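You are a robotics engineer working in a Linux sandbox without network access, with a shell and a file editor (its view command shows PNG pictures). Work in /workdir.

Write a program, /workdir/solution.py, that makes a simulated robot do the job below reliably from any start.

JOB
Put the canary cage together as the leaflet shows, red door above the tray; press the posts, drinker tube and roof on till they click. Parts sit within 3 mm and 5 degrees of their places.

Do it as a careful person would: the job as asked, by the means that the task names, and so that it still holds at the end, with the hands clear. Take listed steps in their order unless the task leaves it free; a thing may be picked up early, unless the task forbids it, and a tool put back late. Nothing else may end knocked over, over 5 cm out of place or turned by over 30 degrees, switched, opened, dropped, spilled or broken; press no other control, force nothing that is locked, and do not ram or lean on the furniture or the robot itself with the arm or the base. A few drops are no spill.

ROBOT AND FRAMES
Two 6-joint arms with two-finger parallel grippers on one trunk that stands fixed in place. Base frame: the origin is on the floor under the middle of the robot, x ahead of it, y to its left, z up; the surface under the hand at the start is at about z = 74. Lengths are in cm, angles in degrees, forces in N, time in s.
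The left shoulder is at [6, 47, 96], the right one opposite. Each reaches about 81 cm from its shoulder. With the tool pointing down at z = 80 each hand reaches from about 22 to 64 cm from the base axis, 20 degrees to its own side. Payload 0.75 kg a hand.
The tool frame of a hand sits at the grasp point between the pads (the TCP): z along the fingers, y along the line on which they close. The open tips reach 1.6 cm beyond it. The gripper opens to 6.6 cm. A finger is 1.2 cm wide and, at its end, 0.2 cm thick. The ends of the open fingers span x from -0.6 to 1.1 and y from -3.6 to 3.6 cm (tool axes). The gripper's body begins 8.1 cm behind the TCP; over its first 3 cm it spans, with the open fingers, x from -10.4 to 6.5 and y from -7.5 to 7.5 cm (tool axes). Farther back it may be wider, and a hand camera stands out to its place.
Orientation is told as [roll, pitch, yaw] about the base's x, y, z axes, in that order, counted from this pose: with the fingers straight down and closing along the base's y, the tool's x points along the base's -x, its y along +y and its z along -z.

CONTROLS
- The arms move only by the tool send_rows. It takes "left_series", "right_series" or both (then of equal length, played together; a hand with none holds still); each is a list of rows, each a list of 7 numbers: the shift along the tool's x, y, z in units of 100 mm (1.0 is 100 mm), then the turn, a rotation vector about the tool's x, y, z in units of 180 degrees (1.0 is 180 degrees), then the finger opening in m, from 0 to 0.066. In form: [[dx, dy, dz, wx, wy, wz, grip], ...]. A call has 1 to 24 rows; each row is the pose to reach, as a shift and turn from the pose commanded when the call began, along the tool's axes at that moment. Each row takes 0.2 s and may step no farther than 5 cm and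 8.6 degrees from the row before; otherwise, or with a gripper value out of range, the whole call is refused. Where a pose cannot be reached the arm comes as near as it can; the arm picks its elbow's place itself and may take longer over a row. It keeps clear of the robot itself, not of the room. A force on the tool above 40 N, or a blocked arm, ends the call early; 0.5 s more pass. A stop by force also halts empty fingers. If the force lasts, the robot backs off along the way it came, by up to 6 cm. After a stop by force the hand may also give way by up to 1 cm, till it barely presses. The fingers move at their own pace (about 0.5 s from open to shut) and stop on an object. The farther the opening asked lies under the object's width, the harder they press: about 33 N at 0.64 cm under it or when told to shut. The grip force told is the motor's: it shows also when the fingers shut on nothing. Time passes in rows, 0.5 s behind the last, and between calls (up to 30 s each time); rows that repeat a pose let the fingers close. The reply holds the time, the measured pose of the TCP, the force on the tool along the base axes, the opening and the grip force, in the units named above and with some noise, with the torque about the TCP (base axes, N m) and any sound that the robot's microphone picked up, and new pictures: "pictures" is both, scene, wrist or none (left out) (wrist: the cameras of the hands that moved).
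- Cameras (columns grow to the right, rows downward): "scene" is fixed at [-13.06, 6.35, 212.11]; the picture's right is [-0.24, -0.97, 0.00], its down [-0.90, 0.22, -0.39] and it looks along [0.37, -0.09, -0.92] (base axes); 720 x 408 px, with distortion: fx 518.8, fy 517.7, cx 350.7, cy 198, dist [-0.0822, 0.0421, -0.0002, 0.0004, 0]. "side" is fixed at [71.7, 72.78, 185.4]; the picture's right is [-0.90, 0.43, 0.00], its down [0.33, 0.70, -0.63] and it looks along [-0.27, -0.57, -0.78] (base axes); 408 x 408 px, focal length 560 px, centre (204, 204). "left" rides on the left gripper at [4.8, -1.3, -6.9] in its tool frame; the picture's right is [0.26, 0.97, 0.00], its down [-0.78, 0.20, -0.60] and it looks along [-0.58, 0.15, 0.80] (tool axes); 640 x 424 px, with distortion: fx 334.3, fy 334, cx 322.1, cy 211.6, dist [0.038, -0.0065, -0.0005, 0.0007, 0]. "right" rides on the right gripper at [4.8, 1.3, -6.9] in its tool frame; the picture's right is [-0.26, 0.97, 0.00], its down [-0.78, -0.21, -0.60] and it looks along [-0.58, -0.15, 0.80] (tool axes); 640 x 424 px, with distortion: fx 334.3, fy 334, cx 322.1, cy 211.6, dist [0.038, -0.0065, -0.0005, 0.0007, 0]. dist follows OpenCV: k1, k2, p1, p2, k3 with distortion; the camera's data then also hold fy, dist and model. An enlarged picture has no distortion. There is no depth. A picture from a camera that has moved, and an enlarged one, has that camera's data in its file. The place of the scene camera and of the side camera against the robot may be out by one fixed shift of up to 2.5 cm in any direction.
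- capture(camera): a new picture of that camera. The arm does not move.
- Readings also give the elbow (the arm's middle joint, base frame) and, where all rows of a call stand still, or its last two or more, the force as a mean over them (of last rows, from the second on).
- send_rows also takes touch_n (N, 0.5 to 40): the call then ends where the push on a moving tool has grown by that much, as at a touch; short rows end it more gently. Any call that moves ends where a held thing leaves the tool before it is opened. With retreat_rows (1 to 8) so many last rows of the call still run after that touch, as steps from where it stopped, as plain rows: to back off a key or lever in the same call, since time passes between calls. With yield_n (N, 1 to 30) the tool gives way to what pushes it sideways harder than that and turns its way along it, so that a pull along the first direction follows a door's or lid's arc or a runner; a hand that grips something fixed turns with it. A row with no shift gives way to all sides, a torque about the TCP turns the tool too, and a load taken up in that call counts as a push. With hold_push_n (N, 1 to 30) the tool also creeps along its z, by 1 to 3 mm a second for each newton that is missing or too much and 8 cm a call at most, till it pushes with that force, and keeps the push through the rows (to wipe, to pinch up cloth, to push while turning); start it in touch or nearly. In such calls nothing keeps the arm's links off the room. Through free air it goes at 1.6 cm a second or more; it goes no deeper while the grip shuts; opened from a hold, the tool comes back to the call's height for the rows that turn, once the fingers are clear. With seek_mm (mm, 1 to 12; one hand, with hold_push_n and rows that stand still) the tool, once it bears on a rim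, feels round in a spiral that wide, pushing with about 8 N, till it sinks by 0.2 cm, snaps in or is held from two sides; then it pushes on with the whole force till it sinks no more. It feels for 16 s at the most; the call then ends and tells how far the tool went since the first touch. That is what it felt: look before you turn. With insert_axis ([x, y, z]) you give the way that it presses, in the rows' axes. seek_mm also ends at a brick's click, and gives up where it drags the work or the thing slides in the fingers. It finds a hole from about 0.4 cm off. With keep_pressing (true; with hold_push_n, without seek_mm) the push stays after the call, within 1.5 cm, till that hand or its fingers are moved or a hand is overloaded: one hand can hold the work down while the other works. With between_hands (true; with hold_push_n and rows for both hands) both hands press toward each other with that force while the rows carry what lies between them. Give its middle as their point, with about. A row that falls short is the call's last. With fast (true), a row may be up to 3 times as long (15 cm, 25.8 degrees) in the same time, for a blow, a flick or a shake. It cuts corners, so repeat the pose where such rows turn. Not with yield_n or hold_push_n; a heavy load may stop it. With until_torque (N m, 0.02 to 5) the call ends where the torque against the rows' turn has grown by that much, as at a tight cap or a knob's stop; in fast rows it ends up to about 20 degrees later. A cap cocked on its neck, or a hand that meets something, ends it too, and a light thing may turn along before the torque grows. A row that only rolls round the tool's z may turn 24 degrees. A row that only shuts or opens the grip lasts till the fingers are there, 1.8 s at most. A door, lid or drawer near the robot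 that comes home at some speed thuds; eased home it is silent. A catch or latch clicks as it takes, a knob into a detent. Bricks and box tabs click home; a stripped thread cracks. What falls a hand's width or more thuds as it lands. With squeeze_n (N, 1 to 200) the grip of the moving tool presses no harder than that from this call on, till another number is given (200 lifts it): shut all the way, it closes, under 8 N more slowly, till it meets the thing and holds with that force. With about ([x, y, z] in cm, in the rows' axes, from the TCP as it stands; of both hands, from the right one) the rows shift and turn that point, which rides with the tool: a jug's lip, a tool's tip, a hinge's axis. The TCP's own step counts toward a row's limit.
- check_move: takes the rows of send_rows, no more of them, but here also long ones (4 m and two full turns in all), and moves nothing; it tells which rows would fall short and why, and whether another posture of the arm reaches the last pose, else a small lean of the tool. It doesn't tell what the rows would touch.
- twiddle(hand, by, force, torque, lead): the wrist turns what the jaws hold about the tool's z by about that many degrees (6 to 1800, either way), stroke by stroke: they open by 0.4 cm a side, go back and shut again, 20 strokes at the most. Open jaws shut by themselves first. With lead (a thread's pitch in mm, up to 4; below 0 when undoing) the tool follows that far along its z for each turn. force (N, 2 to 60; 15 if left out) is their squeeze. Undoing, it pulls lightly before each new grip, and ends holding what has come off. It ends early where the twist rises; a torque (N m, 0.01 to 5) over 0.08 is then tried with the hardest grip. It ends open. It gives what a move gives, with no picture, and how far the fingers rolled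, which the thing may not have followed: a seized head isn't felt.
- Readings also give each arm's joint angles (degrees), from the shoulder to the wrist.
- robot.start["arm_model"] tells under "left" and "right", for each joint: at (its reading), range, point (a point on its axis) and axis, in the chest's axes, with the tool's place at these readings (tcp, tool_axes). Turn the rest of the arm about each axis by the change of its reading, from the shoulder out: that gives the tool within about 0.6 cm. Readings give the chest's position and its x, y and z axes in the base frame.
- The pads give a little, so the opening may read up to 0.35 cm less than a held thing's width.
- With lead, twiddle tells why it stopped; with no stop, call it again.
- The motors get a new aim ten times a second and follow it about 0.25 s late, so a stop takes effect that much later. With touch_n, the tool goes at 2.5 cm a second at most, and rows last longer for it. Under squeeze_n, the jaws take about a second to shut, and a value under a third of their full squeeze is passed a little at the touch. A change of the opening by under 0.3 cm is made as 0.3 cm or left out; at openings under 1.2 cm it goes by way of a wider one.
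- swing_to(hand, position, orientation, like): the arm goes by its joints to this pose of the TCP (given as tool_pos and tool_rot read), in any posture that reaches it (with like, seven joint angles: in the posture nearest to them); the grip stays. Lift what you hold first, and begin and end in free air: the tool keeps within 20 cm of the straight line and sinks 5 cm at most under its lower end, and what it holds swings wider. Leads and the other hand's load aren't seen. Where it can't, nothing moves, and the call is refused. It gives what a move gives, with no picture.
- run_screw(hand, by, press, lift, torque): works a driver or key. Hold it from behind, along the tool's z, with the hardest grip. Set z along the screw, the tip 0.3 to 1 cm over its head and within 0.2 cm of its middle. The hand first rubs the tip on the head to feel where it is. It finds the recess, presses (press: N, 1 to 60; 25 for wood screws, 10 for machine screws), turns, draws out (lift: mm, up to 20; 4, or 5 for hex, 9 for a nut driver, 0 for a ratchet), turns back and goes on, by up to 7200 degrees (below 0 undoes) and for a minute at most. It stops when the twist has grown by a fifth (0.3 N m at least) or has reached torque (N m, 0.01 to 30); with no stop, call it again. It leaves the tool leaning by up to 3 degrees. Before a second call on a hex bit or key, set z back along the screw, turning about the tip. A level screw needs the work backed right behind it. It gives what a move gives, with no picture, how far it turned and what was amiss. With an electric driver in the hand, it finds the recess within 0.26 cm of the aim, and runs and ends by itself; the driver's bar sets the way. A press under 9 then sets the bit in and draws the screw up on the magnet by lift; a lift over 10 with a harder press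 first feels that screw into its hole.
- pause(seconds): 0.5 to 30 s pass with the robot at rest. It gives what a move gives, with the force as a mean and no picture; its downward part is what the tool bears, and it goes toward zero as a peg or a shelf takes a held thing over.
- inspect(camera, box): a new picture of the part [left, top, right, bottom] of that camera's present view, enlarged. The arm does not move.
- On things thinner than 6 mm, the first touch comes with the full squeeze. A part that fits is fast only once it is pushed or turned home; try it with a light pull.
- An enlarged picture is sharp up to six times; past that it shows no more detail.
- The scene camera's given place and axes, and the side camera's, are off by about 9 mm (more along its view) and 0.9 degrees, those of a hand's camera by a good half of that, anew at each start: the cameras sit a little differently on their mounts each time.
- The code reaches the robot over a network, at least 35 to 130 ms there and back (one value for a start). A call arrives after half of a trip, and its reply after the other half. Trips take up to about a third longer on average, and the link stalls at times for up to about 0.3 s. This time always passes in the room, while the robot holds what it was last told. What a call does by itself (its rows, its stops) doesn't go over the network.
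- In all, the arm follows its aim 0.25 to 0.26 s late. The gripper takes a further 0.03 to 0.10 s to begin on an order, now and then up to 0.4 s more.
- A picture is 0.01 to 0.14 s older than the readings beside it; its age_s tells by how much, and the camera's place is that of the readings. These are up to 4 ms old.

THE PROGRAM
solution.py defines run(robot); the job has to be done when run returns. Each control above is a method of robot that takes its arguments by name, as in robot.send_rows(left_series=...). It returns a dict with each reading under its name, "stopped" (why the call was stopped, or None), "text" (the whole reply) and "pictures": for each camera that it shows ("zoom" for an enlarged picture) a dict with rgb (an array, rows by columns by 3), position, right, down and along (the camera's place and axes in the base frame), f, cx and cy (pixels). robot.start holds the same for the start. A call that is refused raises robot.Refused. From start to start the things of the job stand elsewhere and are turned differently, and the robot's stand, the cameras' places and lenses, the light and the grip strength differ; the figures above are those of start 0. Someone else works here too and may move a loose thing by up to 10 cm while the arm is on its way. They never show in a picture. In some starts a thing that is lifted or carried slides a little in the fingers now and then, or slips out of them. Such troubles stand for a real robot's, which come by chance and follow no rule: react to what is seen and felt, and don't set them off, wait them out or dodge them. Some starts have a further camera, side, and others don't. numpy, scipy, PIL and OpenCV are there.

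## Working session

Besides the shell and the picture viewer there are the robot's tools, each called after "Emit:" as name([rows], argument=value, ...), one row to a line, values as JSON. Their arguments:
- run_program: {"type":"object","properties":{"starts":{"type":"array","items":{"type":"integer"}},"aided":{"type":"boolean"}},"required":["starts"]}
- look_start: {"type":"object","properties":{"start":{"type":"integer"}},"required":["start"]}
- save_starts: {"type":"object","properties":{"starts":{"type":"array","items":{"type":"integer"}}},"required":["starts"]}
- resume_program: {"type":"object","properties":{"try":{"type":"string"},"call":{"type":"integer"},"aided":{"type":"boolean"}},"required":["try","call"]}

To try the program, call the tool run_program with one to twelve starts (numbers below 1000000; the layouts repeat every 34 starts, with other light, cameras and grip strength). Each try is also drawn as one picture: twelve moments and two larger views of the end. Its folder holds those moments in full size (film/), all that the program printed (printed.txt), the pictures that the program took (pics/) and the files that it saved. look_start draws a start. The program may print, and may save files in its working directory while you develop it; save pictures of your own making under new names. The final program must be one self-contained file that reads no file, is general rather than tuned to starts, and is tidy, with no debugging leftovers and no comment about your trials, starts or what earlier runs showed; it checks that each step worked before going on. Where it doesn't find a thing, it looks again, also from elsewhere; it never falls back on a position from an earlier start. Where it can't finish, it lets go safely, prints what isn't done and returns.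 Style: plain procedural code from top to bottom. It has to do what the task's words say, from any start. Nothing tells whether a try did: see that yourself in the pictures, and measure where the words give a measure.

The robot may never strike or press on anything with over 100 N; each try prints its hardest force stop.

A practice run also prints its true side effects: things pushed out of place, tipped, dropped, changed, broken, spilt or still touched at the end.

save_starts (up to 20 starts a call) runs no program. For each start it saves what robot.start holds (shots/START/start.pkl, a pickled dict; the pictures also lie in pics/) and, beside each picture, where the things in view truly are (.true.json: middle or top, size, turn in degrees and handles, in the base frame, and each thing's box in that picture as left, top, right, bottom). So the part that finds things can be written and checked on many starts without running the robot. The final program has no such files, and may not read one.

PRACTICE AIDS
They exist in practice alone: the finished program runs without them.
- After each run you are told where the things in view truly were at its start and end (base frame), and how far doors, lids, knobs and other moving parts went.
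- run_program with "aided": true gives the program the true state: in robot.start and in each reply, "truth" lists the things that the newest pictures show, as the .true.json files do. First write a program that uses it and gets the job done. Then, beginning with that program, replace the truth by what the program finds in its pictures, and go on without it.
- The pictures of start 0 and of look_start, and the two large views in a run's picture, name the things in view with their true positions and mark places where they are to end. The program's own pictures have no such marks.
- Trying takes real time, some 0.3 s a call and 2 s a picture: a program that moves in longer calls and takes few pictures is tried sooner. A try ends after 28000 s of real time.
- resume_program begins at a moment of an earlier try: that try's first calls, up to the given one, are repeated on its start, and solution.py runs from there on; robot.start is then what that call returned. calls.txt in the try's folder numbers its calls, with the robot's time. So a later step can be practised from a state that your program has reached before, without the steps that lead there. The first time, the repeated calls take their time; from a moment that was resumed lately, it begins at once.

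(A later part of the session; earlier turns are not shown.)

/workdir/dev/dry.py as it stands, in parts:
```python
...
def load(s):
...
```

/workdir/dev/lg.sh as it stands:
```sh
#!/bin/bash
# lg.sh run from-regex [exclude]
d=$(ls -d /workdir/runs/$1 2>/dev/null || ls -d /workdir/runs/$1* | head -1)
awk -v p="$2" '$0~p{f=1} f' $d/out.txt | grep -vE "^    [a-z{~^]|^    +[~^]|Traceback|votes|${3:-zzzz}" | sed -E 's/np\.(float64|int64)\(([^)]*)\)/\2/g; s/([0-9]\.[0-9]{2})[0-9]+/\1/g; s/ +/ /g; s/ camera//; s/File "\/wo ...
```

Emit:
run_program(starts=[183,184,186,190,191,195,196,198,199,171,173,203], aided=true)

```text
start 183: the program ran to its end; ended at 1244 s after 699 calls; force stops 0; side effects: none; picture: runs/039_start183/film.png
truly, at the start (base frame, cm): cage base middle [30.8, -1.6, 76.3], turned 55.0 degrees; dirt tray middle [24.1, 33.1, 75.0], turned -90.0 degrees; floor grille middle [22.3, -29.4, 75.1], turned -84.0 degrees; door panel middle [48.6, 33.2, 81.5], turned -104.0 degrees; clip panel middle [51.6, 32.5, 81.5], turned 76.0 degrees; end panel middle [44.8, 41.6, 81.5], turned -104.0 degrees; end panel middle [41.3, 27.7, 81.5], turned -104.0 degrees; perch middle [34.2, -24.0, 75.8], turned -3.0 degrees; perch middle [37.8, -24.1, 75.8], turned -3.0 degrees; cuttlebone middle [49.2, -15.2, 77.5], turned -9.0 degrees; seed feeder middle [24.2, -50.8, 76.0], turned 93.0 degrees; seed feeder middle [31.3, -44.3, 76.0], turned 16.0 degrees; drinker foot middle [29.2, 19.0, 76.1], turned -87.0 degrees; corner post middle [52.7, 6.5, 83.0], turned -94.0 degrees; corner post middle [52.4, 1.5, 83.0], turned -94.0 degrees; corner post middle [52.0, -3.5, 83.0], turned -94.0 degrees
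truly, at the end (base frame, cm): cage base middle [34.8, -0.5, 76.3], turned -90.0 degrees; dirt tray middle [32.4, -0.6, 75.4], turned -90.0 degrees; floor grille middle [34.9, -0.6, 77.7], turned 90.0 degrees; door panel middle [29.2, -0.5, 85.6], turned -90.0 degrees; clip panel middle [40.0, -0.5, 85.5], turned 90.0 degrees; end panel middle [34.8, -10.5, 85.5], turned 180.0 degrees; end panel middle [34.7, 9.5, 85.5], turned 180.0 degrees; perch middle [34.8, -5.0, 85.6], turned -90.0 degrees; perch middle [34.6, 4.0, 85.6], turned -90.0 degrees; cuttlebone middle [39.9, -0.4, 86.9], turned -90.0 degrees; seed feeder middle [34.8, -11.9, 81.9], turned 0.0 degrees; seed feeder middle [34.6, 11.0, 81.9], turned 180.0 degrees; drinker foot middle [28.1, -7.7, 82.8], turned -90.0 degrees; corner post middle [40.8, 9.5, 85.3], turned -1.0 degrees; corner post middle [28.8, -10.5, 85.3], turned -179.0 degrees; corner post middle [28.8, 9.5, 85.3], turned -90.0 degrees
done 23 cpu 361 rss ['265764']

start 184: the program ran to its end; ended at 1319 s after 723 calls; force stops 0; side effects: none; picture: runs/039_start184/film.png
truly, at the start (base frame, cm): cage base middle [40.6, 3.8, 76.3], turned -94.0 degrees; dirt tray middle [25.7, 31.9, 75.0], turned -86.0 degrees; floor grille middle [22.9, -18.5, 75.1], turned -83.0 degrees; door panel middle [49.8, 38.2, 81.5], turned -82.0 degrees; clip panel middle [52.9, 38.7, 81.5], turned 98.0 degrees; end panel middle [43.1, 44.6, 81.5], turned -82.0 degrees; end panel middle [45.1, 30.3, 81.5], turned -82.0 degrees; perch middle [33.1, -17.7, 75.8], turned -5.0 degrees; perch middle [36.7, -18.1, 75.8], turned -5.0 degrees; cuttlebone middle [57.3, -12.2, 77.5], turned -169.0 degrees; seed feeder middle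 [24.2, -39.3, 76.0], turned 149.0 degrees; seed feeder middle [32.0, -39.0, 76.0], turned -138.0 degrees; drinker foot middle [27.1, 7.4, 76.1], turned 0.0 degrees; corner post middle [56.0, 16.2, 83.0], turned -97.0 degrees; corner post middle [55.4, 11.3, 83.0], turned -97.0 degrees; corner post middle [54.8, 6.3, 83.0], turned -97.0 degrees
truly, at the end (base frame, cm): cage base middle [33.5, 4.0, 76.3], turned -89.0 degrees; dirt tray middle [31.1, 3.9, 75.4], turned -89.0 degrees; floor grille middle [33.5, 4.0, 77.7], turned 91.0 degrees; door panel middle [27.9, 3.9, 85.5], turned -89.0 degrees; clip panel middle [38.8, 4.1, 85.5], turned 91.0 degrees; end panel middle [33.7, -6.1, 85.5], turned -179.0 degrees; end panel middle [33.4, 14.0, 85.5], turned -179.0 degrees; perch middle [33.4, 8.5, 85.6], turned -89.0 degrees; perch middle [33.7, -0.4, 85.6], turned -89.0 degrees; cuttlebone middle [38.7, 4.2, 86.9], turned 91.0 degrees; seed feeder middle [33.4, 15.4, 81.9], turned -179.0 degrees; seed feeder middle [33.7, -7.5, 81.9], turned 1.0 degrees; drinker foot middle [26.9, -3.2, 82.8], turned -89.0 degrees; corner post middle [39.7, -6.0, 85.3], turned 179.0 degrees; corner post middle [39.4, 14.0, 85.3], turned -91.0 degrees; corner post middle [27.4, 13.9, 85.3], turned -179.0 degrees
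done 23 cpu 370 rss ['261740']

start 186: the program ran to its end; ended at 1243 s after 696 calls; force stops 0; side effects: none; picture: runs/039_start186/film.png
truly, at the start (base frame, cm): cage base middle [50.2, -11.9, 76.3], turned -86.0 degrees; dirt tray middle [35.9, 23.8, 75.0], turned -87.0 degrees; floor grille middle [33.3, -30.7, 75.1], turned -79.0 degrees; door panel middle [54.7, 22.4, 81.5], turned -90.0 degrees; clip panel middle [57.7, 22.3, 81.5], turned 90.0 degrees; end panel middle [49.0, 29.6, 81.5], turned -90.0 degrees; end panel middle [48.9, 15.2, 81.5], turned -90.0 degrees; perch middle [44.6, -38.0, 75.8], turned -4.0 degrees; perch middle [48.1, -38.2, 75.8], turned -4.0 degrees; cuttlebone middle [36.4, -11.5, 77.5], turned -144.0 degrees; seed feeder middle [48.4, -60.0, 76.0], turned 148.0 degrees; seed feeder middle [34.1, -57.3, 76.0], turned -79.0 degrees; drinker foot middle [33.3, -3.5, 76.1], turned -6.0 degrees; corner post middle [64.1, -9.4, 83.0], turned -81.0 degrees; corner post middle [64.9, -14.3, 83.0], turned -81.0 degrees; corner post middle [65.7, -19.3, 83.0], turned -81.0 degrees
truly, at the end (base frame, cm): cage base middle [34.3, -2.6, 76.3], turned -91.0 degrees; dirt tray middle [31.9, -2.5, 75.4], turned -91.0 degrees; floor grille middle [34.4, -2.7, 77.7], turned -91.0 degrees; door panel middle [28.7, -2.5, 85.5], turned -91.0 degrees; clip panel middle [39.5, -2.7, 85.5], turned 89.0 degrees; end panel middle [34.1, -12.7, 85.5], turned 179.0 degrees; end panel middle [34.6, 7.4, 85.5], turned -1.0 degrees; perch middle [34.3, 2.0, 85.6], turned 89.0 degrees; perch middle [34.1, -7.0, 85.6], turned -91.0 degrees; cuttlebone middle [39.4, -2.6, 86.9], turned 89.0 degrees; seed feeder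 middle [34.1, -14.1, 81.9], turned -1.0 degrees; seed feeder middle [34.6, 8.8, 81.9], turned 179.0 degrees; drinker foot middle [27.4, -9.7, 82.8], turned -91.0 degrees; corner post middle [40.6, 7.2, 85.3], turned -2.0 degrees; corner post middle [28.1, -12.5, 85.3], turned -2.0 degrees; corner post middle [40.1, -12.8, 85.3], turned -91.0 degrees
done 23 cpu 356 rss ['270308']

start 190: the program ran to its end; ended at 1284 s after 735 calls; force stops 0; side effects: none; picture: runs/039_start190/film.png
truly, at the start (base frame, cm): cage base middle [40.1, -5.2, 76.3], turned 134.0 degrees; dirt tray middle [30.6, 27.3, 75.0], turned -87.0 degrees; floor grille middle [28.0, -30.8, 75.1], turned -81.0 degrees; door panel middle [49.9, 28.8, 81.5], turned -87.0 degrees; clip panel middle [52.9, 29.0, 81.5], turned 93.0 degrees; end panel middle [43.8, 35.7, 81.5], turned -87.0 degrees; end panel middle [44.5, 21.3, 81.5], turned -87.0 degrees; perch middle [38.7, -27.4, 75.8], turned -6.0 degrees; perch middle [42.2, -27.8, 75.8], turned -6.0 degrees; cuttlebone middle [47.0, -49.0, 77.5], turned 27.0 degrees; seed feeder middle [26.3, -53.2, 76.0], turned -177.0 degrees; seed feeder middle [39.1, -49.7, 76.0], turned 38.0 degrees; drinker foot middle [66.2, 11.0, 76.1], turned -71.0 degrees; corner post middle [63.5, 1.8, 83.0], turned -106.0 degrees; corner post middle [62.2, -3.0, 83.0], turned -106.0 degrees; corner post middle [60.8, -7.8, 83.0], turned -106.0 degrees
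truly, at the end (base frame, cm): cage base middle [34.0, -2.3, 76.3], turned -90.0 degrees; dirt tray middle [31.5, -2.3, 75.4], turned -90.0 degrees; floor grille middle [34.0, -2.2, 77.7], turned 90.0 degrees; door panel middle [28.4, -2.2, 85.6], turned -91.0 degrees; clip panel middle [39.2, -2.4, 85.5], turned 89.0 degrees; end panel middle [33.9, -12.3, 85.5], turned -1.0 degrees; end panel middle [34.1, 7.7, 85.5], turned 179.0 degrees; perch middle [33.9, 2.2, 85.6], turned -91.0 degrees; perch middle [34.0, -6.8, 85.6], turned -91.0 degrees; cuttlebone middle [39.2, -2.3, 86.9], turned 89.0 degrees; seed feeder middle [34.0, -13.7, 81.9], turned -1.0 degrees; seed feeder middle [34.2, 9.1, 81.9], turned 179.0 degrees; drinker foot middle [27.2, -9.5, 82.8], turned -91.0 degrees; corner post middle [27.9, -12.3, 85.3], turned -180.0 degrees; corner post middle [28.1, 7.7, 85.3], turned -180.0 degrees; corner post middle [40.1, 7.6, 85.3], turned -90.0 degrees
done 23 cpu 381 rss ['270028']

start 191: the program ran to its end; ended at 378 s after 191 calls; force stops 0; side effects: none; picture: runs/039_start191/film.png
truly, at the start (base frame, cm): cage base middle [44.6, -3.0, 76.3], turned 17.0 degrees; dirt tray middle [37.2, 34.0, 75.0], turned -80.0 degrees; floor grille middle [33.4, -25.3, 75.1], turned -93.0 degrees; door panel middle [61.0, 30.6, 81.5], turned -68.0 degrees; clip panel middle [63.8, 31.7, 81.5], turned 112.0 degrees; end panel middle [53.0, 35.1, 81.5], turned -68.0 degrees; end panel middle [58.3, 21.7, 81.5], turned -68.0 degrees; perch middle [42.0, -24.7, 75.8], turned 1.0 degrees; perch middle [45.6, -24.6, 75.8], turned 1.0 degrees; cuttlebone middle [52.7, -16.5, 77.5], turned 23.0 degrees; seed feeder middle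 [31.2, -38.8, 76.0], turned -98.0 degrees; seed feeder middle [47.5, -48.2, 76.0], turned -115.0 degrees; drinker foot middle [45.2, 16.6, 76.1], turned -12.0 degrees; corner post middle [64.3, 3.8, 83.0], turned -84.0 degrees; corner post middle [64.8, -1.2, 83.0], turned -84.0 degrees; corner post middle [65.3, -6.1, 83.0], turned -84.0 degrees
truly, at the end (base frame, cm): cage base middle [32.2, -2.8, 76.3], turned -90.0 degrees; dirt tray middle [29.7, -2.8, 75.4], turned -91.0 degrees; floor grille middle [32.3, -2.9, 77.7], turned 90.0 degrees; door panel middle [61.0, 30.6, 81.5], turned -68.0 degrees; clip panel middle [63.8, 31.7, 81.5], turned 112.0 degrees; end panel middle [53.0, 35.1, 81.5], turned -68.0 degrees; end panel middle [58.3, 21.7, 81.5], turned -68.0 degrees; perch middle [42.0, -24.7, 75.8], turned 1.0 degrees; perch middle [45.6, -24.6, 75.8], turned 1.0 degrees; cuttlebone middle [52.7, -16.5, 77.5], turned 23.0 degrees; seed feeder middle [30.4, 29.4, 76.0], turned -126.0 degrees; seed feeder middle [47.5, -48.2, 76.0], turned -115.0 degrees; drinker foot middle [45.2, 16.6, 76.1], turned -12.0 degrees; corner post middle [64.3, 3.8, 83.0], turned -84.0 degrees; corner post middle [64.8, -1.2, 83.0], turned -84.0 degrees; corner post middle [65.3, -6.1, 83.0], turned -84.0 degrees
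done 4 cpu 172 rss ['233636']

start 195: the program ran to its end; ended at 1208 s after 681 calls; force stops 0; side effects: none; picture: runs/039_start195/film.png
truly, at the start (base frame, cm): cage base middle [51.5, -15.4, 76.3], turned -88.0 degrees; dirt tray middle [39.9, 13.8, 75.0], turned -66.0 degrees; floor grille middle [36.3, -40.6, 75.1], turned 114.0 degrees; door panel middle [64.6, 17.8, 81.5], turned -99.0 degrees; clip panel middle [67.6, 17.3, 81.5], turned 81.0 degrees; end panel middle [60.1, 25.8, 81.5], turned -99.0 degrees; end panel middle [57.7, 11.6, 81.5], turned -99.0 degrees; perch middle [48.3, -40.4, 75.8], turned 5.0 degrees; perch middle [51.9, -40.1, 75.8], turned 5.0 degrees; cuttlebone middle [61.4, -37.9, 77.5], turned -26.0 degrees; seed feeder middle [39.1, -23.2, 76.0], turned 151.0 degrees; seed feeder middle [40.8, -66.3, 76.0], turned 120.0 degrees; drinker foot middle [36.0, -8.1, 76.1], turned -20.0 degrees; corner post middle [65.3, -6.7, 83.0], turned -93.0 degrees; corner post middle [65.0, -11.6, 83.0], turned -93.0 degrees; corner post middle [64.7, -16.6, 83.0], turned -93.0 degrees
truly, at the end (base frame, cm): cage base middle [34.3, -0.5, 76.3], turned -91.0 degrees; dirt tray middle [31.9, -0.4, 75.4], turned -91.0 degrees; floor grille middle [34.2, -0.5, 77.7], turned -91.0 degrees; door panel middle [28.7, -0.4, 85.6], turned -91.0 degrees; clip panel middle [39.5, -0.5, 85.5], turned 89.0 degrees; end panel middle [34.1, -10.5, 85.5], turned -1.0 degrees; end panel middle [34.5, 9.5, 85.5], turned -1.0 degrees; perch middle [34.5, 4.1, 85.6], turned 90.0 degrees; perch middle [34.1, -4.9, 85.6], turned -90.0 degrees; cuttlebone middle [39.4, -0.6, 86.9], turned -91.0 degrees; seed feeder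 middle [34.5, 11.0, 81.9], turned 179.0 degrees; seed feeder middle [34.1, -11.9, 81.9], turned -1.0 degrees; drinker foot middle [27.4, -7.6, 82.8], turned -91.0 degrees; corner post middle [28.1, -10.4, 85.3], turned -90.0 degrees; corner post middle [28.4, 9.6, 85.3], turned -90.0 degrees; corner post middle [40.4, 9.4, 85.3], turned -1.0 degrees
done 23 cpu 359 rss ['266724']

start 196: the program ran to its end; ended at 1295 s after 713 calls; force stops 0; side effects: none; picture: runs/039_start196/film.png
truly, at the start (base frame, cm): cage base middle [45.0, 0.0, 76.3], turned -90.0 degrees; dirt tray middle [30.1, 35.5, 75.0], turned -96.0 degrees; floor grille middle [28.2, -26.3, 75.1], turned -87.0 degrees; door panel middle [52.9, 32.5, 81.5], turned -90.0 degrees; clip panel middle [56.0, 32.5, 81.5], turned 90.0 degrees; end panel middle [47.2, 39.7, 81.5], turned -90.0 degrees; end panel middle [47.1, 25.3, 81.5], turned -90.0 degrees; perch middle [37.4, -27.2, 75.8], turned 4.0 degrees; perch middle [41.0, -27.0, 75.8], turned 4.0 degrees; cuttlebone middle [32.0, -12.4, 77.5], turned -178.0 degrees; seed feeder middle [32.7, -7.2, 76.0], turned 4.0 degrees; seed feeder middle [33.7, -43.7, 76.0], turned 177.0 degrees; drinker foot middle [38.5, 18.8, 76.1], turned 27.0 degrees; corner post middle [58.2, 12.4, 83.0], turned -82.0 degrees; corner post middle [59.0, 7.5, 83.0], turned -82.0 degrees; corner post middle [59.7, 2.5, 83.0], turned -82.0 degrees
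truly, at the end (base frame, cm): cage base middle [33.8, -1.8, 76.3], turned -99.0 degrees; dirt tray middle [31.4, -1.4, 75.4], turned -99.0 degrees; floor grille middle [33.8, -1.8, 77.7], turned 81.0 degrees; door panel middle [28.3, -0.9, 85.6], turned -99.0 degrees; clip panel middle [38.9, -2.7, 85.5], turned 81.0 degrees; end panel middle [32.1, -11.7, 85.5], turned -9.0 degrees; end panel middle [35.4, 8.1, 85.5], turned 171.0 degrees; perch middle [34.4, 2.6, 85.6], turned -100.0 degrees; perch middle [32.9, -6.2, 85.6], turned -100.0 degrees; cuttlebone middle [38.8, -2.6, 86.9], turned -99.0 degrees; seed feeder middle [35.6, 9.5, 81.9], turned 171.0 degrees; seed feeder middle [31.8, -13.1, 81.9], turned -9.0 degrees; drinker foot middle [26.0, -7.8, 82.8], turned -99.0 degrees; corner post middle [41.3, 7.1, 85.3], turned -100.0 degrees; corner post middle [38.0, -12.7, 85.3], turned -100.0 degrees; corner post middle [29.5, 9.0, 85.3], turned -99.0 degrees
done 23 cpu 380 rss ['268692']

start 198: the program ran to its end; ended at 1259 s after 722 calls; force stops 0; side effects: none; picture: runs/039_start198/film.png
truly, at the start (base frame, cm): cage base middle [40.6, -0.4, 76.3], turned -60.0 degrees; dirt tray middle [29.0, 30.7, 75.0], turned -92.0 degrees; floor grille middle [26.5, -25.5, 75.1], turned -91.0 degrees; door panel middle [49.0, 33.2, 81.5], turned -92.0 degrees; clip panel middle [52.1, 33.1, 81.5], turned 88.0 degrees; end panel middle [43.5, 40.6, 81.5], turned -92.0 degrees; end panel middle [43.1, 26.2, 81.5], turned -92.0 degrees; perch middle [37.7, -23.5, 75.8], turned 0.0 degrees; perch middle [41.3, -23.5, 75.8], turned 0.0 degrees; cuttlebone middle [23.3, -11.0, 77.5], turned -130.0 degrees; seed feeder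 middle [29.1, -53.4, 76.0], turned 96.0 degrees; seed feeder middle [30.8, -40.3, 76.0], turned 28.0 degrees; drinker foot middle [61.5, 26.7, 76.1], turned -144.0 degrees; corner post middle [56.6, 5.7, 83.0], turned -86.0 degrees; corner post middle [56.9, 0.7, 83.0], turned -86.0 degrees; corner post middle [57.3, -4.2, 83.0], turned -86.0 degrees
truly, at the end (base frame, cm): cage base middle [37.2, -2.0, 76.3], turned -80.0 degrees; dirt tray middle [34.9, -2.4, 75.4], turned -79.0 degrees; floor grille middle [37.2, -2.0, 77.7], turned 101.0 degrees; door panel middle [31.8, -3.1, 85.6], turned -79.0 degrees; clip panel middle [42.3, -1.0, 85.5], turned 100.0 degrees; end panel middle [39.0, -11.9, 85.5], turned -170.0 degrees; end panel middle [35.5, 7.8, 85.5], turned -170.0 degrees; perch middle [36.3, 2.4, 85.6], turned -79.0 degrees; perch middle [38.0, -6.4, 85.6], turned -79.0 degrees; cuttlebone middle [42.2, -0.9, 86.9], turned -80.0 degrees; seed feeder middle [39.4, -13.2, 81.9], turned 10.0 degrees; seed feeder middle [35.1, 9.2, 81.9], turned -170.0 degrees; drinker foot middle [31.9, -10.2, 82.8], turned -79.0 degrees; corner post middle [44.9, -10.8, 85.3], turned -80.0 degrees; corner post middle [29.5, 6.7, 85.3], turned -79.0 degrees; corner post middle [41.3, 8.9, 85.3], turned 11.0 degrees
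done 23 cpu 390 rss ['263764']

start 199: the program ran to its end; ended at 1011 s after 571 calls; force stops 0; side effects: none; picture: runs/039_start199/film.png
truly, at the start (base frame, cm): cage base middle [33.3, 3.0, 76.3], turned 177.0 degrees; dirt tray middle [26.8, 32.0, 75.0], turned -90.0 degrees; floor grille middle [23.9, -26.1, 75.1], turned -86.0 degrees; door panel middle [47.3, 28.9, 81.5], turned -106.0 degrees; clip panel middle [50.2, 28.1, 81.5], turned 74.0 degrees; end panel middle [43.7, 37.4, 81.5], turned -106.0 degrees; end panel middle [39.8, 23.6, 81.5], turned -106.0 degrees; perch middle [32.7, -23.5, 75.8], turned 0.0 degrees; perch middle [36.3, -23.5, 75.8], turned 0.0 degrees; cuttlebone middle [48.6, -6.5, 77.5], turned 2.0 degrees; seed feeder middle [26.1, -40.4, 76.0], turned -159.0 degrees; seed feeder middle [29.7, -50.3, 76.0], turned -45.0 degrees; drinker foot middle [24.6, 17.0, 76.1], turned -41.0 degrees; corner post middle [57.2, 1.3, 83.0], turned -98.0 degrees; corner post middle [56.5, -3.6, 83.0], turned -98.0 degrees; corner post middle [55.8, -8.6, 83.0], turned -98.0 degrees
truly, at the end (base frame, cm): cage base middle [33.6, -2.3, 76.3], turned -90.0 degrees; dirt tray middle [31.2, -2.3, 75.4], turned -90.0 degrees; floor grille middle [33.6, -2.3, 77.7], turned -90.0 degrees; door panel middle [46.5, 29.1, 81.6], turned -106.0 degrees; clip panel middle [47.2, 24.5, 82.3], turned 74.0 degrees; end panel middle [43.7, 37.4, 81.5], turned -106.0 degrees; end panel middle [39.8, 23.6, 81.5], turned -106.0 degrees; perch middle [32.7, -23.6, 75.8], turned 0.0 degrees; perch middle [36.3, -23.6, 75.8], turned 0.0 degrees; cuttlebone middle [34.5, -33.6, 78.1], turned 93.0 degrees; seed feeder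 middle [27.6, 29.9, 76.0], turned -128.0 degrees; seed feeder middle [29.7, -50.3, 76.0], turned -45.0 degrees; drinker foot middle [29.9, 45.9, 76.1], turned -20.0 degrees; corner post middle [27.6, 7.7, 85.3], turned -91.0 degrees; corner post middle [27.6, -12.3, 85.3], turned -1.0 degrees; corner post middle [39.6, 7.7, 85.3], turned -89.0 degrees
done 9 cpu 308 rss ['321616']

start 171: the program ran to its end; ended at 1280 s after 718 calls; force stops 0; side effects: none; picture: runs/039_start171/film.png
truly, at the start (base frame, cm): cage base middle [45.5, -13.0, 76.3], turned -94.0 degrees; dirt tray middle [34.9, 25.3, 75.0], turned -102.0 degrees; floor grille middle [29.3, -32.1, 75.1], turned -87.0 degrees; door panel middle [58.8, 19.4, 81.5], turned -107.0 degrees; clip panel middle [61.7, 18.5, 81.5], turned 73.0 degrees; end panel middle [55.4, 28.0, 81.5], turned -107.0 degrees; end panel middle [51.2, 14.2, 81.5], turned -107.0 degrees; perch middle [37.9, -34.0, 75.8], turned 0.0 degrees; perch middle [41.5, -34.0, 75.8], turned 0.0 degrees; cuttlebone middle [26.8, -54.9, 77.5], turned -144.0 degrees; seed feeder middle [25.0, -48.7, 76.0], turned -63.0 degrees; seed feeder middle [41.8, -57.6, 76.0], turned 11.0 degrees; drinker foot middle [32.1, -10.7, 76.1], turned -178.0 degrees; corner post middle [60.0, -1.4, 83.0], turned -98.0 degrees; corner post middle [59.3, -6.4, 83.0], turned -98.0 degrees; corner post middle [58.6, -11.3, 83.0], turned -98.0 degrees
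truly, at the end (base frame, cm): cage base middle [34.1, -2.4, 76.3], turned -92.0 degrees; dirt tray middle [31.7, -2.3, 75.4], turned -91.0 degrees; floor grille middle [34.2, -2.5, 77.7], turned 88.0 degrees; door panel middle [28.5, -2.3, 85.5], turned -92.0 degrees; clip panel middle [39.3, -2.6, 85.5], turned 88.0 degrees; end panel middle [33.8, -12.4, 85.5], turned 178.0 degrees; end panel middle [34.5, 7.6, 85.5], turned 178.0 degrees; perch middle [34.2, 2.0, 85.6], turned -92.0 degrees; perch middle [33.9, -7.0, 85.6], turned -92.0 degrees; cuttlebone middle [39.2, -2.5, 86.9], turned 88.0 degrees; seed feeder middle [34.6, 9.1, 81.9], turned 178.0 degrees; seed feeder middle [33.8, -13.8, 81.9], turned -2.0 degrees; drinker foot middle [27.2, -9.4, 82.8], turned -92.0 degrees; corner post middle [27.9, -12.3, 85.3], turned 180.0 degrees; corner post middle [28.4, 7.7, 85.3], turned 179.0 degrees; corner post middle [39.9, -12.6, 85.3], turned 180.0 degrees
done 23 cpu 352 rss ['265324']

start 173: the program ran to its end; ended at 1251 s after 718 calls; force stops 0; side effects: none; picture: runs/039_start173/film.png
truly, at the start (base frame, cm): cage base middle [40.8, -7.1, 76.3], turned 83.0 degrees; dirt tray middle [25.0, 21.1, 75.0], turned -92.0 degrees; floor grille middle [22.9, -21.9, 75.1], turned -84.0 degrees; door panel middle [52.4, 24.6, 81.5], turned -66.0 degrees; clip panel middle [55.2, 25.9, 81.5], turned 114.0 degrees; end panel middle [44.2, 28.8, 81.5], turned -66.0 degrees; end panel middle [50.1, 15.7, 81.5], turned -66.0 degrees; perch middle [32.0, -31.8, 75.8], turned 2.0 degrees; perch middle [35.6, -31.7, 75.8], turned 2.0 degrees; cuttlebone middle [42.6, -51.2, 77.5], turned -85.0 degrees; seed feeder middle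 [24.4, -39.4, 76.0], turned 25.0 degrees; seed feeder middle [25.0, -56.2, 76.0], turned -96.0 degrees; drinker foot middle [24.3, -2.8, 76.1], turned -14.0 degrees; corner post middle [56.3, 1.1, 83.0], turned -96.0 degrees; corner post middle [55.8, -3.9, 83.0], turned -96.0 degrees; corner post middle [55.3, -8.9, 83.0], turned -96.0 degrees
truly, at the end (base frame, cm): cage base middle [34.1, -1.9, 76.3], turned -89.0 degrees; dirt tray middle [31.7, -1.8, 75.4], turned -89.0 degrees; floor grille middle [34.2, -2.0, 77.7], turned 91.0 degrees; door panel middle [28.5, -2.0, 85.6], turned -89.0 degrees; clip panel middle [39.3, -1.8, 85.5], turned 91.0 degrees; end panel middle [34.2, -11.9, 85.5], turned -179.0 degrees; end panel middle [34.0, 8.1, 85.5], turned 1.0 degrees; perch middle [34.0, -6.4, 85.6], turned -89.0 degrees; perch middle [34.0, 2.6, 85.6], turned 91.0 degrees; cuttlebone middle [39.2, -1.8, 86.9], turned 91.0 degrees; seed feeder middle [33.9, 9.5, 81.9], turned -179.0 degrees; seed feeder middle [34.2, -13.3, 81.9], turned 1.0 degrees; drinker foot middle [27.5, -9.3, 82.8], turned -89.0 degrees; corner post middle [28.2, -12.0, 85.3], turned -179.0 degrees; corner post middle [27.9, 8.0, 85.3], turned -179.0 degrees; corner post middle [40.2, -11.8, 85.3], turned -179.0 degrees
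done 23 cpu 373 rss ['269848']

start 203: the program ran to its end; ended at 1339 s after 769 calls; force stops 0; side effects: none; picture: runs/039_start203/film.png
truly, at the start (base frame, cm): cage base middle [51.2, -1.8, 76.3], turned -89.0 degrees; dirt tray middle [38.3, 32.1, 75.0], turned -76.0 degrees; floor grille middle [32.9, -29.1, 75.1], turned -100.0 degrees; door panel middle [58.3, 26.4, 81.5], turned -92.0 degrees; clip panel middle [61.4, 26.3, 81.5], turned 88.0 degrees; end panel middle [52.7, 33.8, 81.5], turned -92.0 degrees; end panel middle [52.3, 19.4, 81.5], turned -92.0 degrees; perch middle [42.7, -28.5, 75.8], turned 0.0 degrees; perch middle [46.3, -28.5, 75.8], turned 0.0 degrees; cuttlebone middle [39.9, -15.3, 77.5], turned 162.0 degrees; seed feeder middle [39.5, -51.8, 76.0], turned 150.0 degrees; seed feeder middle [62.2, -50.2, 76.0], turned 39.0 degrees; drinker foot middle [40.9, 14.5, 76.1], turned 39.0 degrees; corner post middle [63.0, 2.5, 83.0], turned -90.0 degrees; corner post middle [63.0, -2.5, 83.0], turned -90.0 degrees; corner post middle [63.0, -7.5, 83.0], turned -90.0 degrees
truly, at the end (base frame, cm): cage base middle [34.2, 4.0, 76.3], turned -88.0 degrees; dirt tray middle [31.8, 4.0, 75.4], turned -89.0 degrees; floor grille middle [34.2, 4.1, 77.7], turned 92.0 degrees; door panel middle [28.7, 3.9, 85.6], turned -88.0 degrees; clip panel middle [39.5, 4.2, 85.5], turned 92.0 degrees; end panel middle [34.6, -6.0, 85.5], turned -178.0 degrees; end panel middle [34.0, 14.0, 85.5], turned -178.0 degrees; perch middle [34.1, 8.5, 85.6], turned -89.0 degrees; perch middle [34.2, -0.4, 85.6], turned 92.0 degrees; cuttlebone middle [39.4, 4.2, 86.9], turned 92.0 degrees; seed feeder middle [34.0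, 15.5, 81.9], turned -178.0 degrees; seed feeder middle [34.6, -7.4, 81.9], turned 2.0 degrees; drinker foot middle [27.7, -3.2, 82.8], turned -88.0 degrees; corner post middle [28.0, 13.9, 85.3], turned 1.0 degrees; corner post middle [28.5, -6.1, 85.3], turned 1.0 degrees; corner post middle [40.5, -5.8, 85.3], turned 2.0 degrees
done 23 cpu 398 rss ['267956']
```

```bash
cd /workdir/dev; cat dry_all.txt | cut -c1-150; ./lg.sh 039_start191 "STEP 4" "sight\|settle" | tail -50
```

```text
0 cpu 48 t 240 grips 9 []
1 cpu 41 t 186 grips 8 []
2 cpu 46 t 204 grips 8 []
3 cpu 52 t 233 grips 9 []
4 cpu 43 t 217 grips 9 []
5 cpu 61 t 195 grips 8 []
6 cpu 69 t 201 grips 8 []
7 cpu 55 t 202 grips 8 []
8 cpu 69 t 220 grips 9 []
9 cpu 46 t 205 grips 8 []
10 cpu 71 t 199 grips 8 []
11 cpu 70 t 226 grips 9 []
12 cpu 72 t 221 grips 9 []
13 cpu 72 t 226 grips 9 []
14 cpu 66 t 223 grips 9 []
15 cpu 50 t 175 grips 7 []
16 cpu 73 t 215 grips 9 []
17 cpu 63 t 197 grips 8 []
18 cpu 62 t 227 grips 9 []
19 cpu 40 t 147 grips 6 []
20 cpu 65 t 185 grips 8 []
21 cpu 53 t 204 grips 8 []
22 cpu 57 t 214 grips 8 []
23 cpu 64 t 202 grips 8 []
24 cpu 72 t 223 grips 9 []
25 cpu 50 t 209 grips 9 []
26 cpu 69 t 238 grips 10 []
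27 cpu 62 t 229 grips 9 []
28 cpu 49 t 197 grips 8 []
29 cpu 50 t 258 grips 10 []
30 cpu 51 t 233 grips 9 []
31 cpu 42 t 223 grips 9 []
32 cpu 64 t 187 grips 8 []
33 cpu 41 t 222 grips 9 []
 337.9 sight scene feeder 1: share 0.78 d2 0.4 [-0.11 -0.09 -0.36 -0.05 0.05 0.05]
 337.9 sight scene foot: share 0.74 d2 0.2 [ 0. 0.03 -0.08 -0.02 -0.03 -0.12]
 337.9 sight scene tube: share 0.80 d2 0.7 [-0.11 -0.52 0.1 0.02 -0.08 -0.01]
 337.9 sight right base: share 0.84 d2 1.2 [-0.02 -0. 0.01 0.03 -0.05 0. ]
 337.9 wider tray: share 0.33 -> 0.29 d2 8
 337.9 sight right tray: share 0.33 d2 8.2 [-0.17 0.01 0.15 -0.18 0.04 0.4 ]
 337.9 sight scene base: share 0.71 d2 0.2 [ 0. -0. 0.06 -0.01 0. 0.01]
 337.9 sight scene tray: share 0.53 d2 0.4 [ 0.02 0.02 0.09 0.14 -0.12 -0.1 ]
 337.9 measure tray doubt 0.02 {'tray': [False, True], 'base': [True, True]}
 337.9 tray out 0.18 ERR [ 0.23 -0.09 -0.02] tilt 0
 337.9 == checkpoint trouble cpu 152
cage site: the tray can't be pushed home; trying again
 337.9 sight scene roof: share 0.88 d2 0.1 [-0. -0.01 -0.03 -0.04 0.01 0.01]
 337.9 sight scene feeder 2: share 0.76 d2 0.5 [ 0.1 0.12 -0.41 -0.01 -0.01 -0.01]
 337.9 sight scene cuttlebone: share 0.73 d2 0.0 [ 0. 0. -0.02 -0.01 -0.01 0.01]
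 337.9 sight scene base: share 0.88 d2 0.0 [-0. 0. -0. -0. -0. -0.]
 337.9 sight scene feeder 1: share 0.79 d2 0.4 [-0.11 -0.09 -0.36 -0.04 0.05 0.02]
 337.9 sight scene foot: share 0.73 d2 0.1 [ 0.01 0.03 -0.09 -0.01 -0.03 -0.11]
 337.9 sight scene tube: share 0.78 d2 0.6 [-0.11 -0.5 0.1 0.01 -0.06 -0.01]
 337.9 sight right base: share 0.84 d2 1.3 [-0.01 -0.01 0.01 0.03 -0.03 0. ]
 337.9 wider tray: share 0.35 -> 0.28 d2 9
 337.9 sight right tray: share 0.35 d2 8.7 [-0.17 -0. 0.16 -0.28 0.11 0.4 ]
 337.9 sight scene base: share 0.71 d2 0.1 [ 0. -0. 0.07 -0.01 0. 0.01]
 337.9 sight scene tray: share 0.53 d2 0.3 [ 0.04 0.01 0.09 0.11 -0.05 -0.05]
 337.9 measure tray doubt 0.02 {'tray': [False, True], 'base': [True, True]}
 337.9 tray out 0.18 ERR [ 0.27 -0.09 -0.01] tilt 0
 337.9 == checkpoint trouble cpu 162
cage site: the tray can't be pushed home; trying again
 337.9 sight scene roof: share 0.88 d2 0.1 [-0. -0. -0.02 -0.03 0. 0.01]
 337.9 sight scene feeder 2: share 0.80 d2 0.4 [ 0.08 0.1 -0.35 0.05 0.01 0.02]
 337.9 sight scene cuttlebone: share 0.72 d2 0.0 [-0. 0. 0.02 0.01 -0.02 0.02]
 337.9 sight scene base: share 0.88 d2 0.0 [-0. 0. -0. -0. -0. -0.]
 337.9 sight scene feeder 1: share 0.79 d2 0.4 [-0.11 -0.09 -0.36 -0.05 0.05 0.02]
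 337.9 sight scene foot: share 0.74 d2 0.0 [ 0. 0.01 -0.04 -0.01 -0.02 -0.03]
 337.9 sight scene tube: share 0.78 d2 0.6 [-0.11 -0.5 0.1 0.01 -0.05 -0.01]
 337.9 sight right base: share 0.85 d2 1.6 [-0. -0.02 0.01 0.02 -0.03 -0. ]
 337.9 wider tray: share 0.35 -> 0.29 d2 10
 337.9 sight right tray: share 0.35 d2 10.5 [-0.18 -0.02 0.17 -0.3 0.06 0.5 ]
 337.9 sight scene base: share 0.70 d2 0.1 [ 0. -0. 0.07 -0.01 0. 0.01]
 337.9 sight scene tray: share 0.53 d2 0.3 [ 0.02 0.01 0.1 0.1 -0.05 -0.06]
 337.9 measure tray doubt 0.02 {'tray': [False, True], 'base': [True, True]}
 337.9 tray out 0.17 ERR [ 0.27 -0.09 -0.01] tilt 0
 337.9 == checkpoint trouble cpu 172
 dv.py", line 143, in dev_run
 m_run.py", line 140, in do_step
 m_run.py", line 136, in do_step
 m_run.py", line 41, in stand_for_cage
 l_seat.py", line 157, in close_tray
 l_seat.py", line 122, in push
dv.Trouble: the tray can't be pushed home
```

```bash
cd /workdir/dev; ./lg.sh 039_start199 "STEP 9" "zzz" | head -120 | cut -c1-190; grep -h "trying again" ../runs/039_*/out.txt | sort | uniq -c
```

```text
 663.0 STEP 9 clip panel
 663.0 sight scene roof: share 0.81 d2 0.0 [-0. 0. 0.02 -0.02 -0. 0. ]
 663.0 sight scene feeder 1: share 0.76 d2 0.1 [-0.02 0.01 0.13 0. 0. 0. ]
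 663.0 sight scene base: share 0.68 d2 0.3 [ 0.05 -0. 0.03 -0.02 -0. 0.29]
 663.0 sight scene feeder 2: share 0.75 d2 0.4 [-0.18 -0.1 -0.32 -0.05 0.06 0.05]
 663.0 sight scene foot: share 0.74 d2 0.1 [-0.02 0.14 -0.18 0.03 -0.03 -0. ]
 663.0 rack (0.62, 0, 0)
 663.0 plan clip panel {'cost': 0.62, 'hand': 'left', 'hold': 0.6, 'route': 0}
 675.2 sight left clip panel: share 0.57 d2 1.1 [-0.06 -0.15 0.18 0. 0.17 0.33]
 676.9 measure clip panel doubt 0.14 {'clip panel': []}
 676.9 sight left clip panel: share 0.63 d2 0.1 [-0.01 -0.02 0.03 -0.03 0.05 -0.02]
 676.9 settle left 0.16
 678.5 settle left 0.13
 679.8 grip left clip panel width 0.32 of 0.40 off [-0.1 -0.07 -0.03 0.2 0.01 0.08]
 681.2 sight left clip panel: share 0.59 d2 0.4 [-0.18 -0.08 -0.02 -0.32 0.73 0.07]
 681.2 plan clip panel {'cost': 0.0, 'hand': 'left', 'hold': 0.0, 'route': 0}
 681.2 == checkpoint held clip panel cpu 179
 690.0 left stopped: ['chest axes: [[1.0, 0.0, 0.0], [0.0, 1.0, 0.0], [0.0, 0.0, 1.0]]', 'stopped in row 5 (left hand): the held thing left the tool; the commanded pose i
 691.6 == checkpoint trouble cpu 179
clip panel: the clip panel has slipped out of the fingers; trying again
 696.6 sight scene roof: share 0.82 d2 0.0 [ 0. 0. 0.02 -0.02 -0. 0. ]
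 696.6 sight scene feeder 1: share 0.74 d2 0.1 [-0.03 0.01 0.15 0. -0.02 -0.02]
 696.6 sight scene tube: share 0.96 d2 0.1 [ 0.02 0.13 0.01 0.01 -0.09 0. ]
 696.6 sight scene base: share 0.67 d2 0.2 [ 0.02 -0. 0.03 0. 0.01 -0.05]
 696.6 sight scene feeder 2: share 0.75 d2 0.4 [-0.18 -0.1 -0.32 -0.04 0.06 0.02]
 696.6 sight scene foot: share 0.73 d2 0.2 [-0.03 0.18 -0.23 0. -0.02 -0.02]
 703.5 wider clip panel: share 0.22 -> 0.20 d2 8
 703.5 sight scene clip panel: share 0.22 d2 8.1 [-2.82 0.02 -0.02 -4.77 -0.06 -0.01]
 708.5 wider clip panel: share 0.12 -> 0.04 d2 9
 708.5 sight left clip panel: share 0.12 d2 8.7 [-3.16 0.14 -0.19 -4.02 0.16 -0.26]
 711.7 wider clip panel: share 0.04 -> 0.33 d2 2
 711.7 sight left clip panel: share 0.04 d2 1.9 [ 0.36 -0.45 0.25 0.8 0. -0.03]
 711.7 measure clip panel doubt 1.26 {'clip panel': [False, False, False]}
 715.8 spot scene clip panel [0.37, 0.39, 0.2, 0.05]
 727.3 spot left clip panel [0.26]
 731.8 spot left clip panel [0.42]
 737.0 spot left clip panel [0.13]
 741.7 spot left clip panel [0.07]
 747.0 spot left clip panel []
 749.2 spot left clip panel []
 751.9 spot left clip panel [0.04]
 756.1 spot right clip panel [0.16]
 760.9 spot right clip panel []
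 763.6 spot right clip panel [0.17]
 769.2 spot right clip panel [0.27]
 769.2 == checkpoint trouble cpu 215
clip panel: the clip panel was not found; trying again
 778.7 sight scene roof: share 0.82 d2 0.0 [ 0. 0. 0.02 -0.02 0. -0. ]
 778.7 sight scene feeder 1: share 0.71 d2 0.1 [-0.03 0.01 0.14 0.01 0. -0.02]
 778.7 sight scene tube: share 0.96 d2 0.1 [ 0.01 0.13 0.01 0.01 -0.06 0. ]
 778.7 sight scene base: share 0.68 d2 0.1 [ 0.01 -0. 0.02 0. 0.01 -0.02]
 778.7 sight scene feeder 2: share 0.75 d2 0.4 [-0.17 -0.09 -0.3 -0.04 0.07 0.01]
 778.7 sight scene foot: share 0.71 d2 0.2 [-0.04 0.21 -0.27 -0.01 0. -0.01]
 785.6 wider clip panel: share 0.21 -> 0.18 d2 8
 785.6 sight scene clip panel: share 0.21 d2 8.2 [-2.77 0.03 -0.01 -4.82 -0.04 0.21]
 790.4 wider clip panel: share 0.10 -> 0.03 d2 9
 790.4 sight left clip panel: share 0.10 d2 8.7 [-3.1 0.22 -0.35 -2.72 0.14 -0.46]
 793.8 wider clip panel: share 0.10 -> 0.32 d2 14
 793.8 sight left clip panel: share 0.10 d2 13.9 [-3.27 0.53 -0.45 -5.27 0.15 -0.32]
 793.8 measure clip panel doubt 1.26 {'clip panel': [False, False, False]}
 797.5 spot scene clip panel [0.39, 0.38, 0.05, 0.14]
 809.0 spot left clip panel []
 811.0 spot left clip panel [0.19]
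 816.6 spot left clip panel [0.19]
 822.0 spot left clip panel [0.25]
 827.0 spot left clip panel []
 831.3 spot left clip panel []
 834.1 spot left clip panel []
 837.2 spot right clip panel [0.21]
 841.5 spot right clip panel []
 844.2 spot right clip panel [0.05]
 849.6 spot right clip panel [0.24]
 849.6 == checkpoint trouble cpu 247
clip panel: the clip panel was not found; trying again
 860.4 sight scene roof: share 0.82 d2 0.0 [ 0. 0. 0.02 -0.02 -0. 0. ]
 860.4 sight scene feeder 1: share 0.73 d2 0.1 [-0.03 0.01 0.15 0. -0.01 -0.01]
 860.4 sight scene tube: share 0.95 d2 0.1 [ 0.02 0.14 0.01 0.01 -0.05 0. ]
 860.4 sight scene base: share 0.67 d2 0.0 [ 0. -0. 0.01 0. 0.01 -0.01]
 860.4 sight scene feeder 2: share 0.76 d2 0.4 [-0.18 -0.1 -0.32 -0.06 0.06 0.01]
 860.4 sight scene foot: share 0.73 d2 0.2 [-0.03 0.15 -0.19 -0.02 -0.03 0.03]
 867.5 wider clip panel: share 0.21 -> 0.18 d2 8
 867.5 sight scene clip panel: share 0.21 d2 7.9 [-2.77 0.05 -0.01 -4.66 -0. 0.02]
 872.5 wider clip panel: share 0.13 -> 0.43 d2 15
 872.5 sight left clip panel: share 0.13 d2 14.5 [-4.14 0.16 -0.05 -5.12 0.13 0.08]
 875.1 wider clip panel: share 0.04 -> 0.45 d2 2
 875.1 sight left clip panel: share 0.04 d2 1.9 [ 0.46 -0.46 0.25 0.56 0.04 -0.11]
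 875.1 measure clip panel doubt 1.26 {'clip panel': [False, False, False]}
 879.0 spot scene clip panel [0.39, 0.39, 0.22, 0.06]
 888.3 spot left clip panel []
 890.2 spot left clip panel [0.26]
 895.6 spot left clip panel [0.09]
 900.9 spot left clip panel [0.19]
 906.1 spot left clip panel []
 910.3 spot left clip panel []
 913.2 spot left clip panel []
 916.2 spot right clip panel [0.19]
 920.7 spot right clip panel [0.01]
 924.5 spot right clip panel [0.18]
 929.8 spot right clip panel [0.21]
 929.8 == checkpoint trouble cpu 277
clip panel: the clip panel was not found; trying again
 940.2 sight scene roof: share 0.82 d2 0.0 [ 0. 0.01 0.02 -0.01 -0. -0. ]
 940.2 sight scene feeder 1: share 0.73 d2 0.2 [-0.04 0.01 0.18 0.01 -0.03 -0.03]
 940.2 sight scene tube: share 0.96 d2 0.1 [ 0.01 0.14 0.01 0.01 -0.04 0. ]
 940.2 sight scene base: share 0.67 d2 0.0 [ 0. 0. 0. 0. 0. -0.]
 940.2 sight scene feeder 2: share 0.76 d2 0.4 [-0.17 -0.09 -0.31 -0.06 0.06 0.01]
 940.2 sight scene foot: share 0.72 d2 0.2 [-0.03 0.19 -0.24 -0.01 -0.01 0. ]
 947.0 wider clip panel: share 0.21 -> 0.23 d2 8
 947.0 sight scene clip panel: share 0.21 d2 7.9 [-2.76 0.04 -0.01 -4.75 -0.06 0.06]
 951.5 wider clip panel: share 0.13 -> 0.04 d2 12
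 951.5 sight left clip panel: share 0.13 d2 12.3 [-3.96 0.08 -0.12 -4.5 0.24 -0.31]
 954.5 wider clip panel: share 0.03 -> 0.10 d2 0
 954.5 sight left clip panel: share 0.03 d2 0.2 [ 0.18 -0.12 0.03 0.32 0.03 -0.18]
 954.5 measure clip panel doubt 1.26 {'clip panel': [False, False, False]}
 958.3 spot scene clip panel [0.41, 0.38, 0.22, 0.05]
 970.5 spot left clip panel []
 972.3 spot left clip panel [0.28]
 977.3 spot left clip panel [0.09]
 982.6 spot left clip panel [0.25]
 987.1 spot left clip panel []
      4 cage site: the tray can't be pushed home; trying again
      1 clip panel: the clip panel has slipped out of the fingers; trying again
      3 clip panel: the clip panel was not found; trying again
```

```bash
cd /workdir/dev; ls ../runs/039_start199/film ../runs/039_start199/pics | head -30; ls ../runs/039_start199/pics | wc -l; python - <<'E'
from dv import *
D=pickle.load(open('../runs/039_start199/fail.pkl','rb'))
for t in D['truth']:
    if 'panel' in t['name']: print(t)
E
grep -n "stopped" ../runs/039_start199/out.txt | head -3; grep -n "^ *69[0-9]\|68[0-9]\.[0-9] " ../runs/039_start199/calls.txt | cut -c1-200 | head
```

```text
../runs/039_start199/film:
00_0s.png
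01_39s.png
02_90s.png
03_135s.png
04_244s.png
05_349s.png
06_548s.png
07_719s.png
08_800s.png
09_879s.png
10_958s.png
11_1011s.png

../runs/039_start199/pics:
000_left.json
000_left.png
000_right.json
000_right.png
000_scene.json
000_scene.png
000_side.json
000_side.png
009_scene.json
009_scene.png
010_zoom.json
010_zoom.png
011_zoom.json
011_zoom.png
012_zoom.json
524
{'name': 'door panel', 'centre': [46.5, 29.1, 81.6], 'size': [19.0, 1.6, 13.9], 'yaw': -106.0, 'tilt': 5, 'foot_top_z': [74.6, 88.6]}
{'name': 'clip panel', 'centre': [47.2, 24.5, 82.3], 'size': [19.0, 1.9, 13.9], 'yaw': 74.0, 'tilt': 30, 'foot_top_z': [75.8, 88.9]}
{'name': 'end panel', 'centre': [43.7, 37.4, 81.5], 'size': [11.0, 0.4, 13.9], 'yaw': -106.0, 'tilt': 2, 'foot_top_z': [74.6, 88.5]}
{'name': 'end panel', 'centre': [39.8, 23.6, 81.5], 'size': [11.0, 0.4, 13.9], 'yaw': -106.0, 'tilt': 2, 'foot_top_z': [74.6, 88.5]}
454: 690.0 left stopped: ['chest axes: [[1.0, 0.0, 0.0], [0.0, 1.0, 0.0], [0.0, 0.0, 1.0]]', 'stopped in row 5 (left hand): the held thing left the tool; the commanded pose is now the measured one']
375:375 681.2 s send_rows
376:376 681.2 s capture
377:377 686.8 s send_rows
378:378 687.9 s send_rows
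```

View /workdir/runs/039_start199/film.png

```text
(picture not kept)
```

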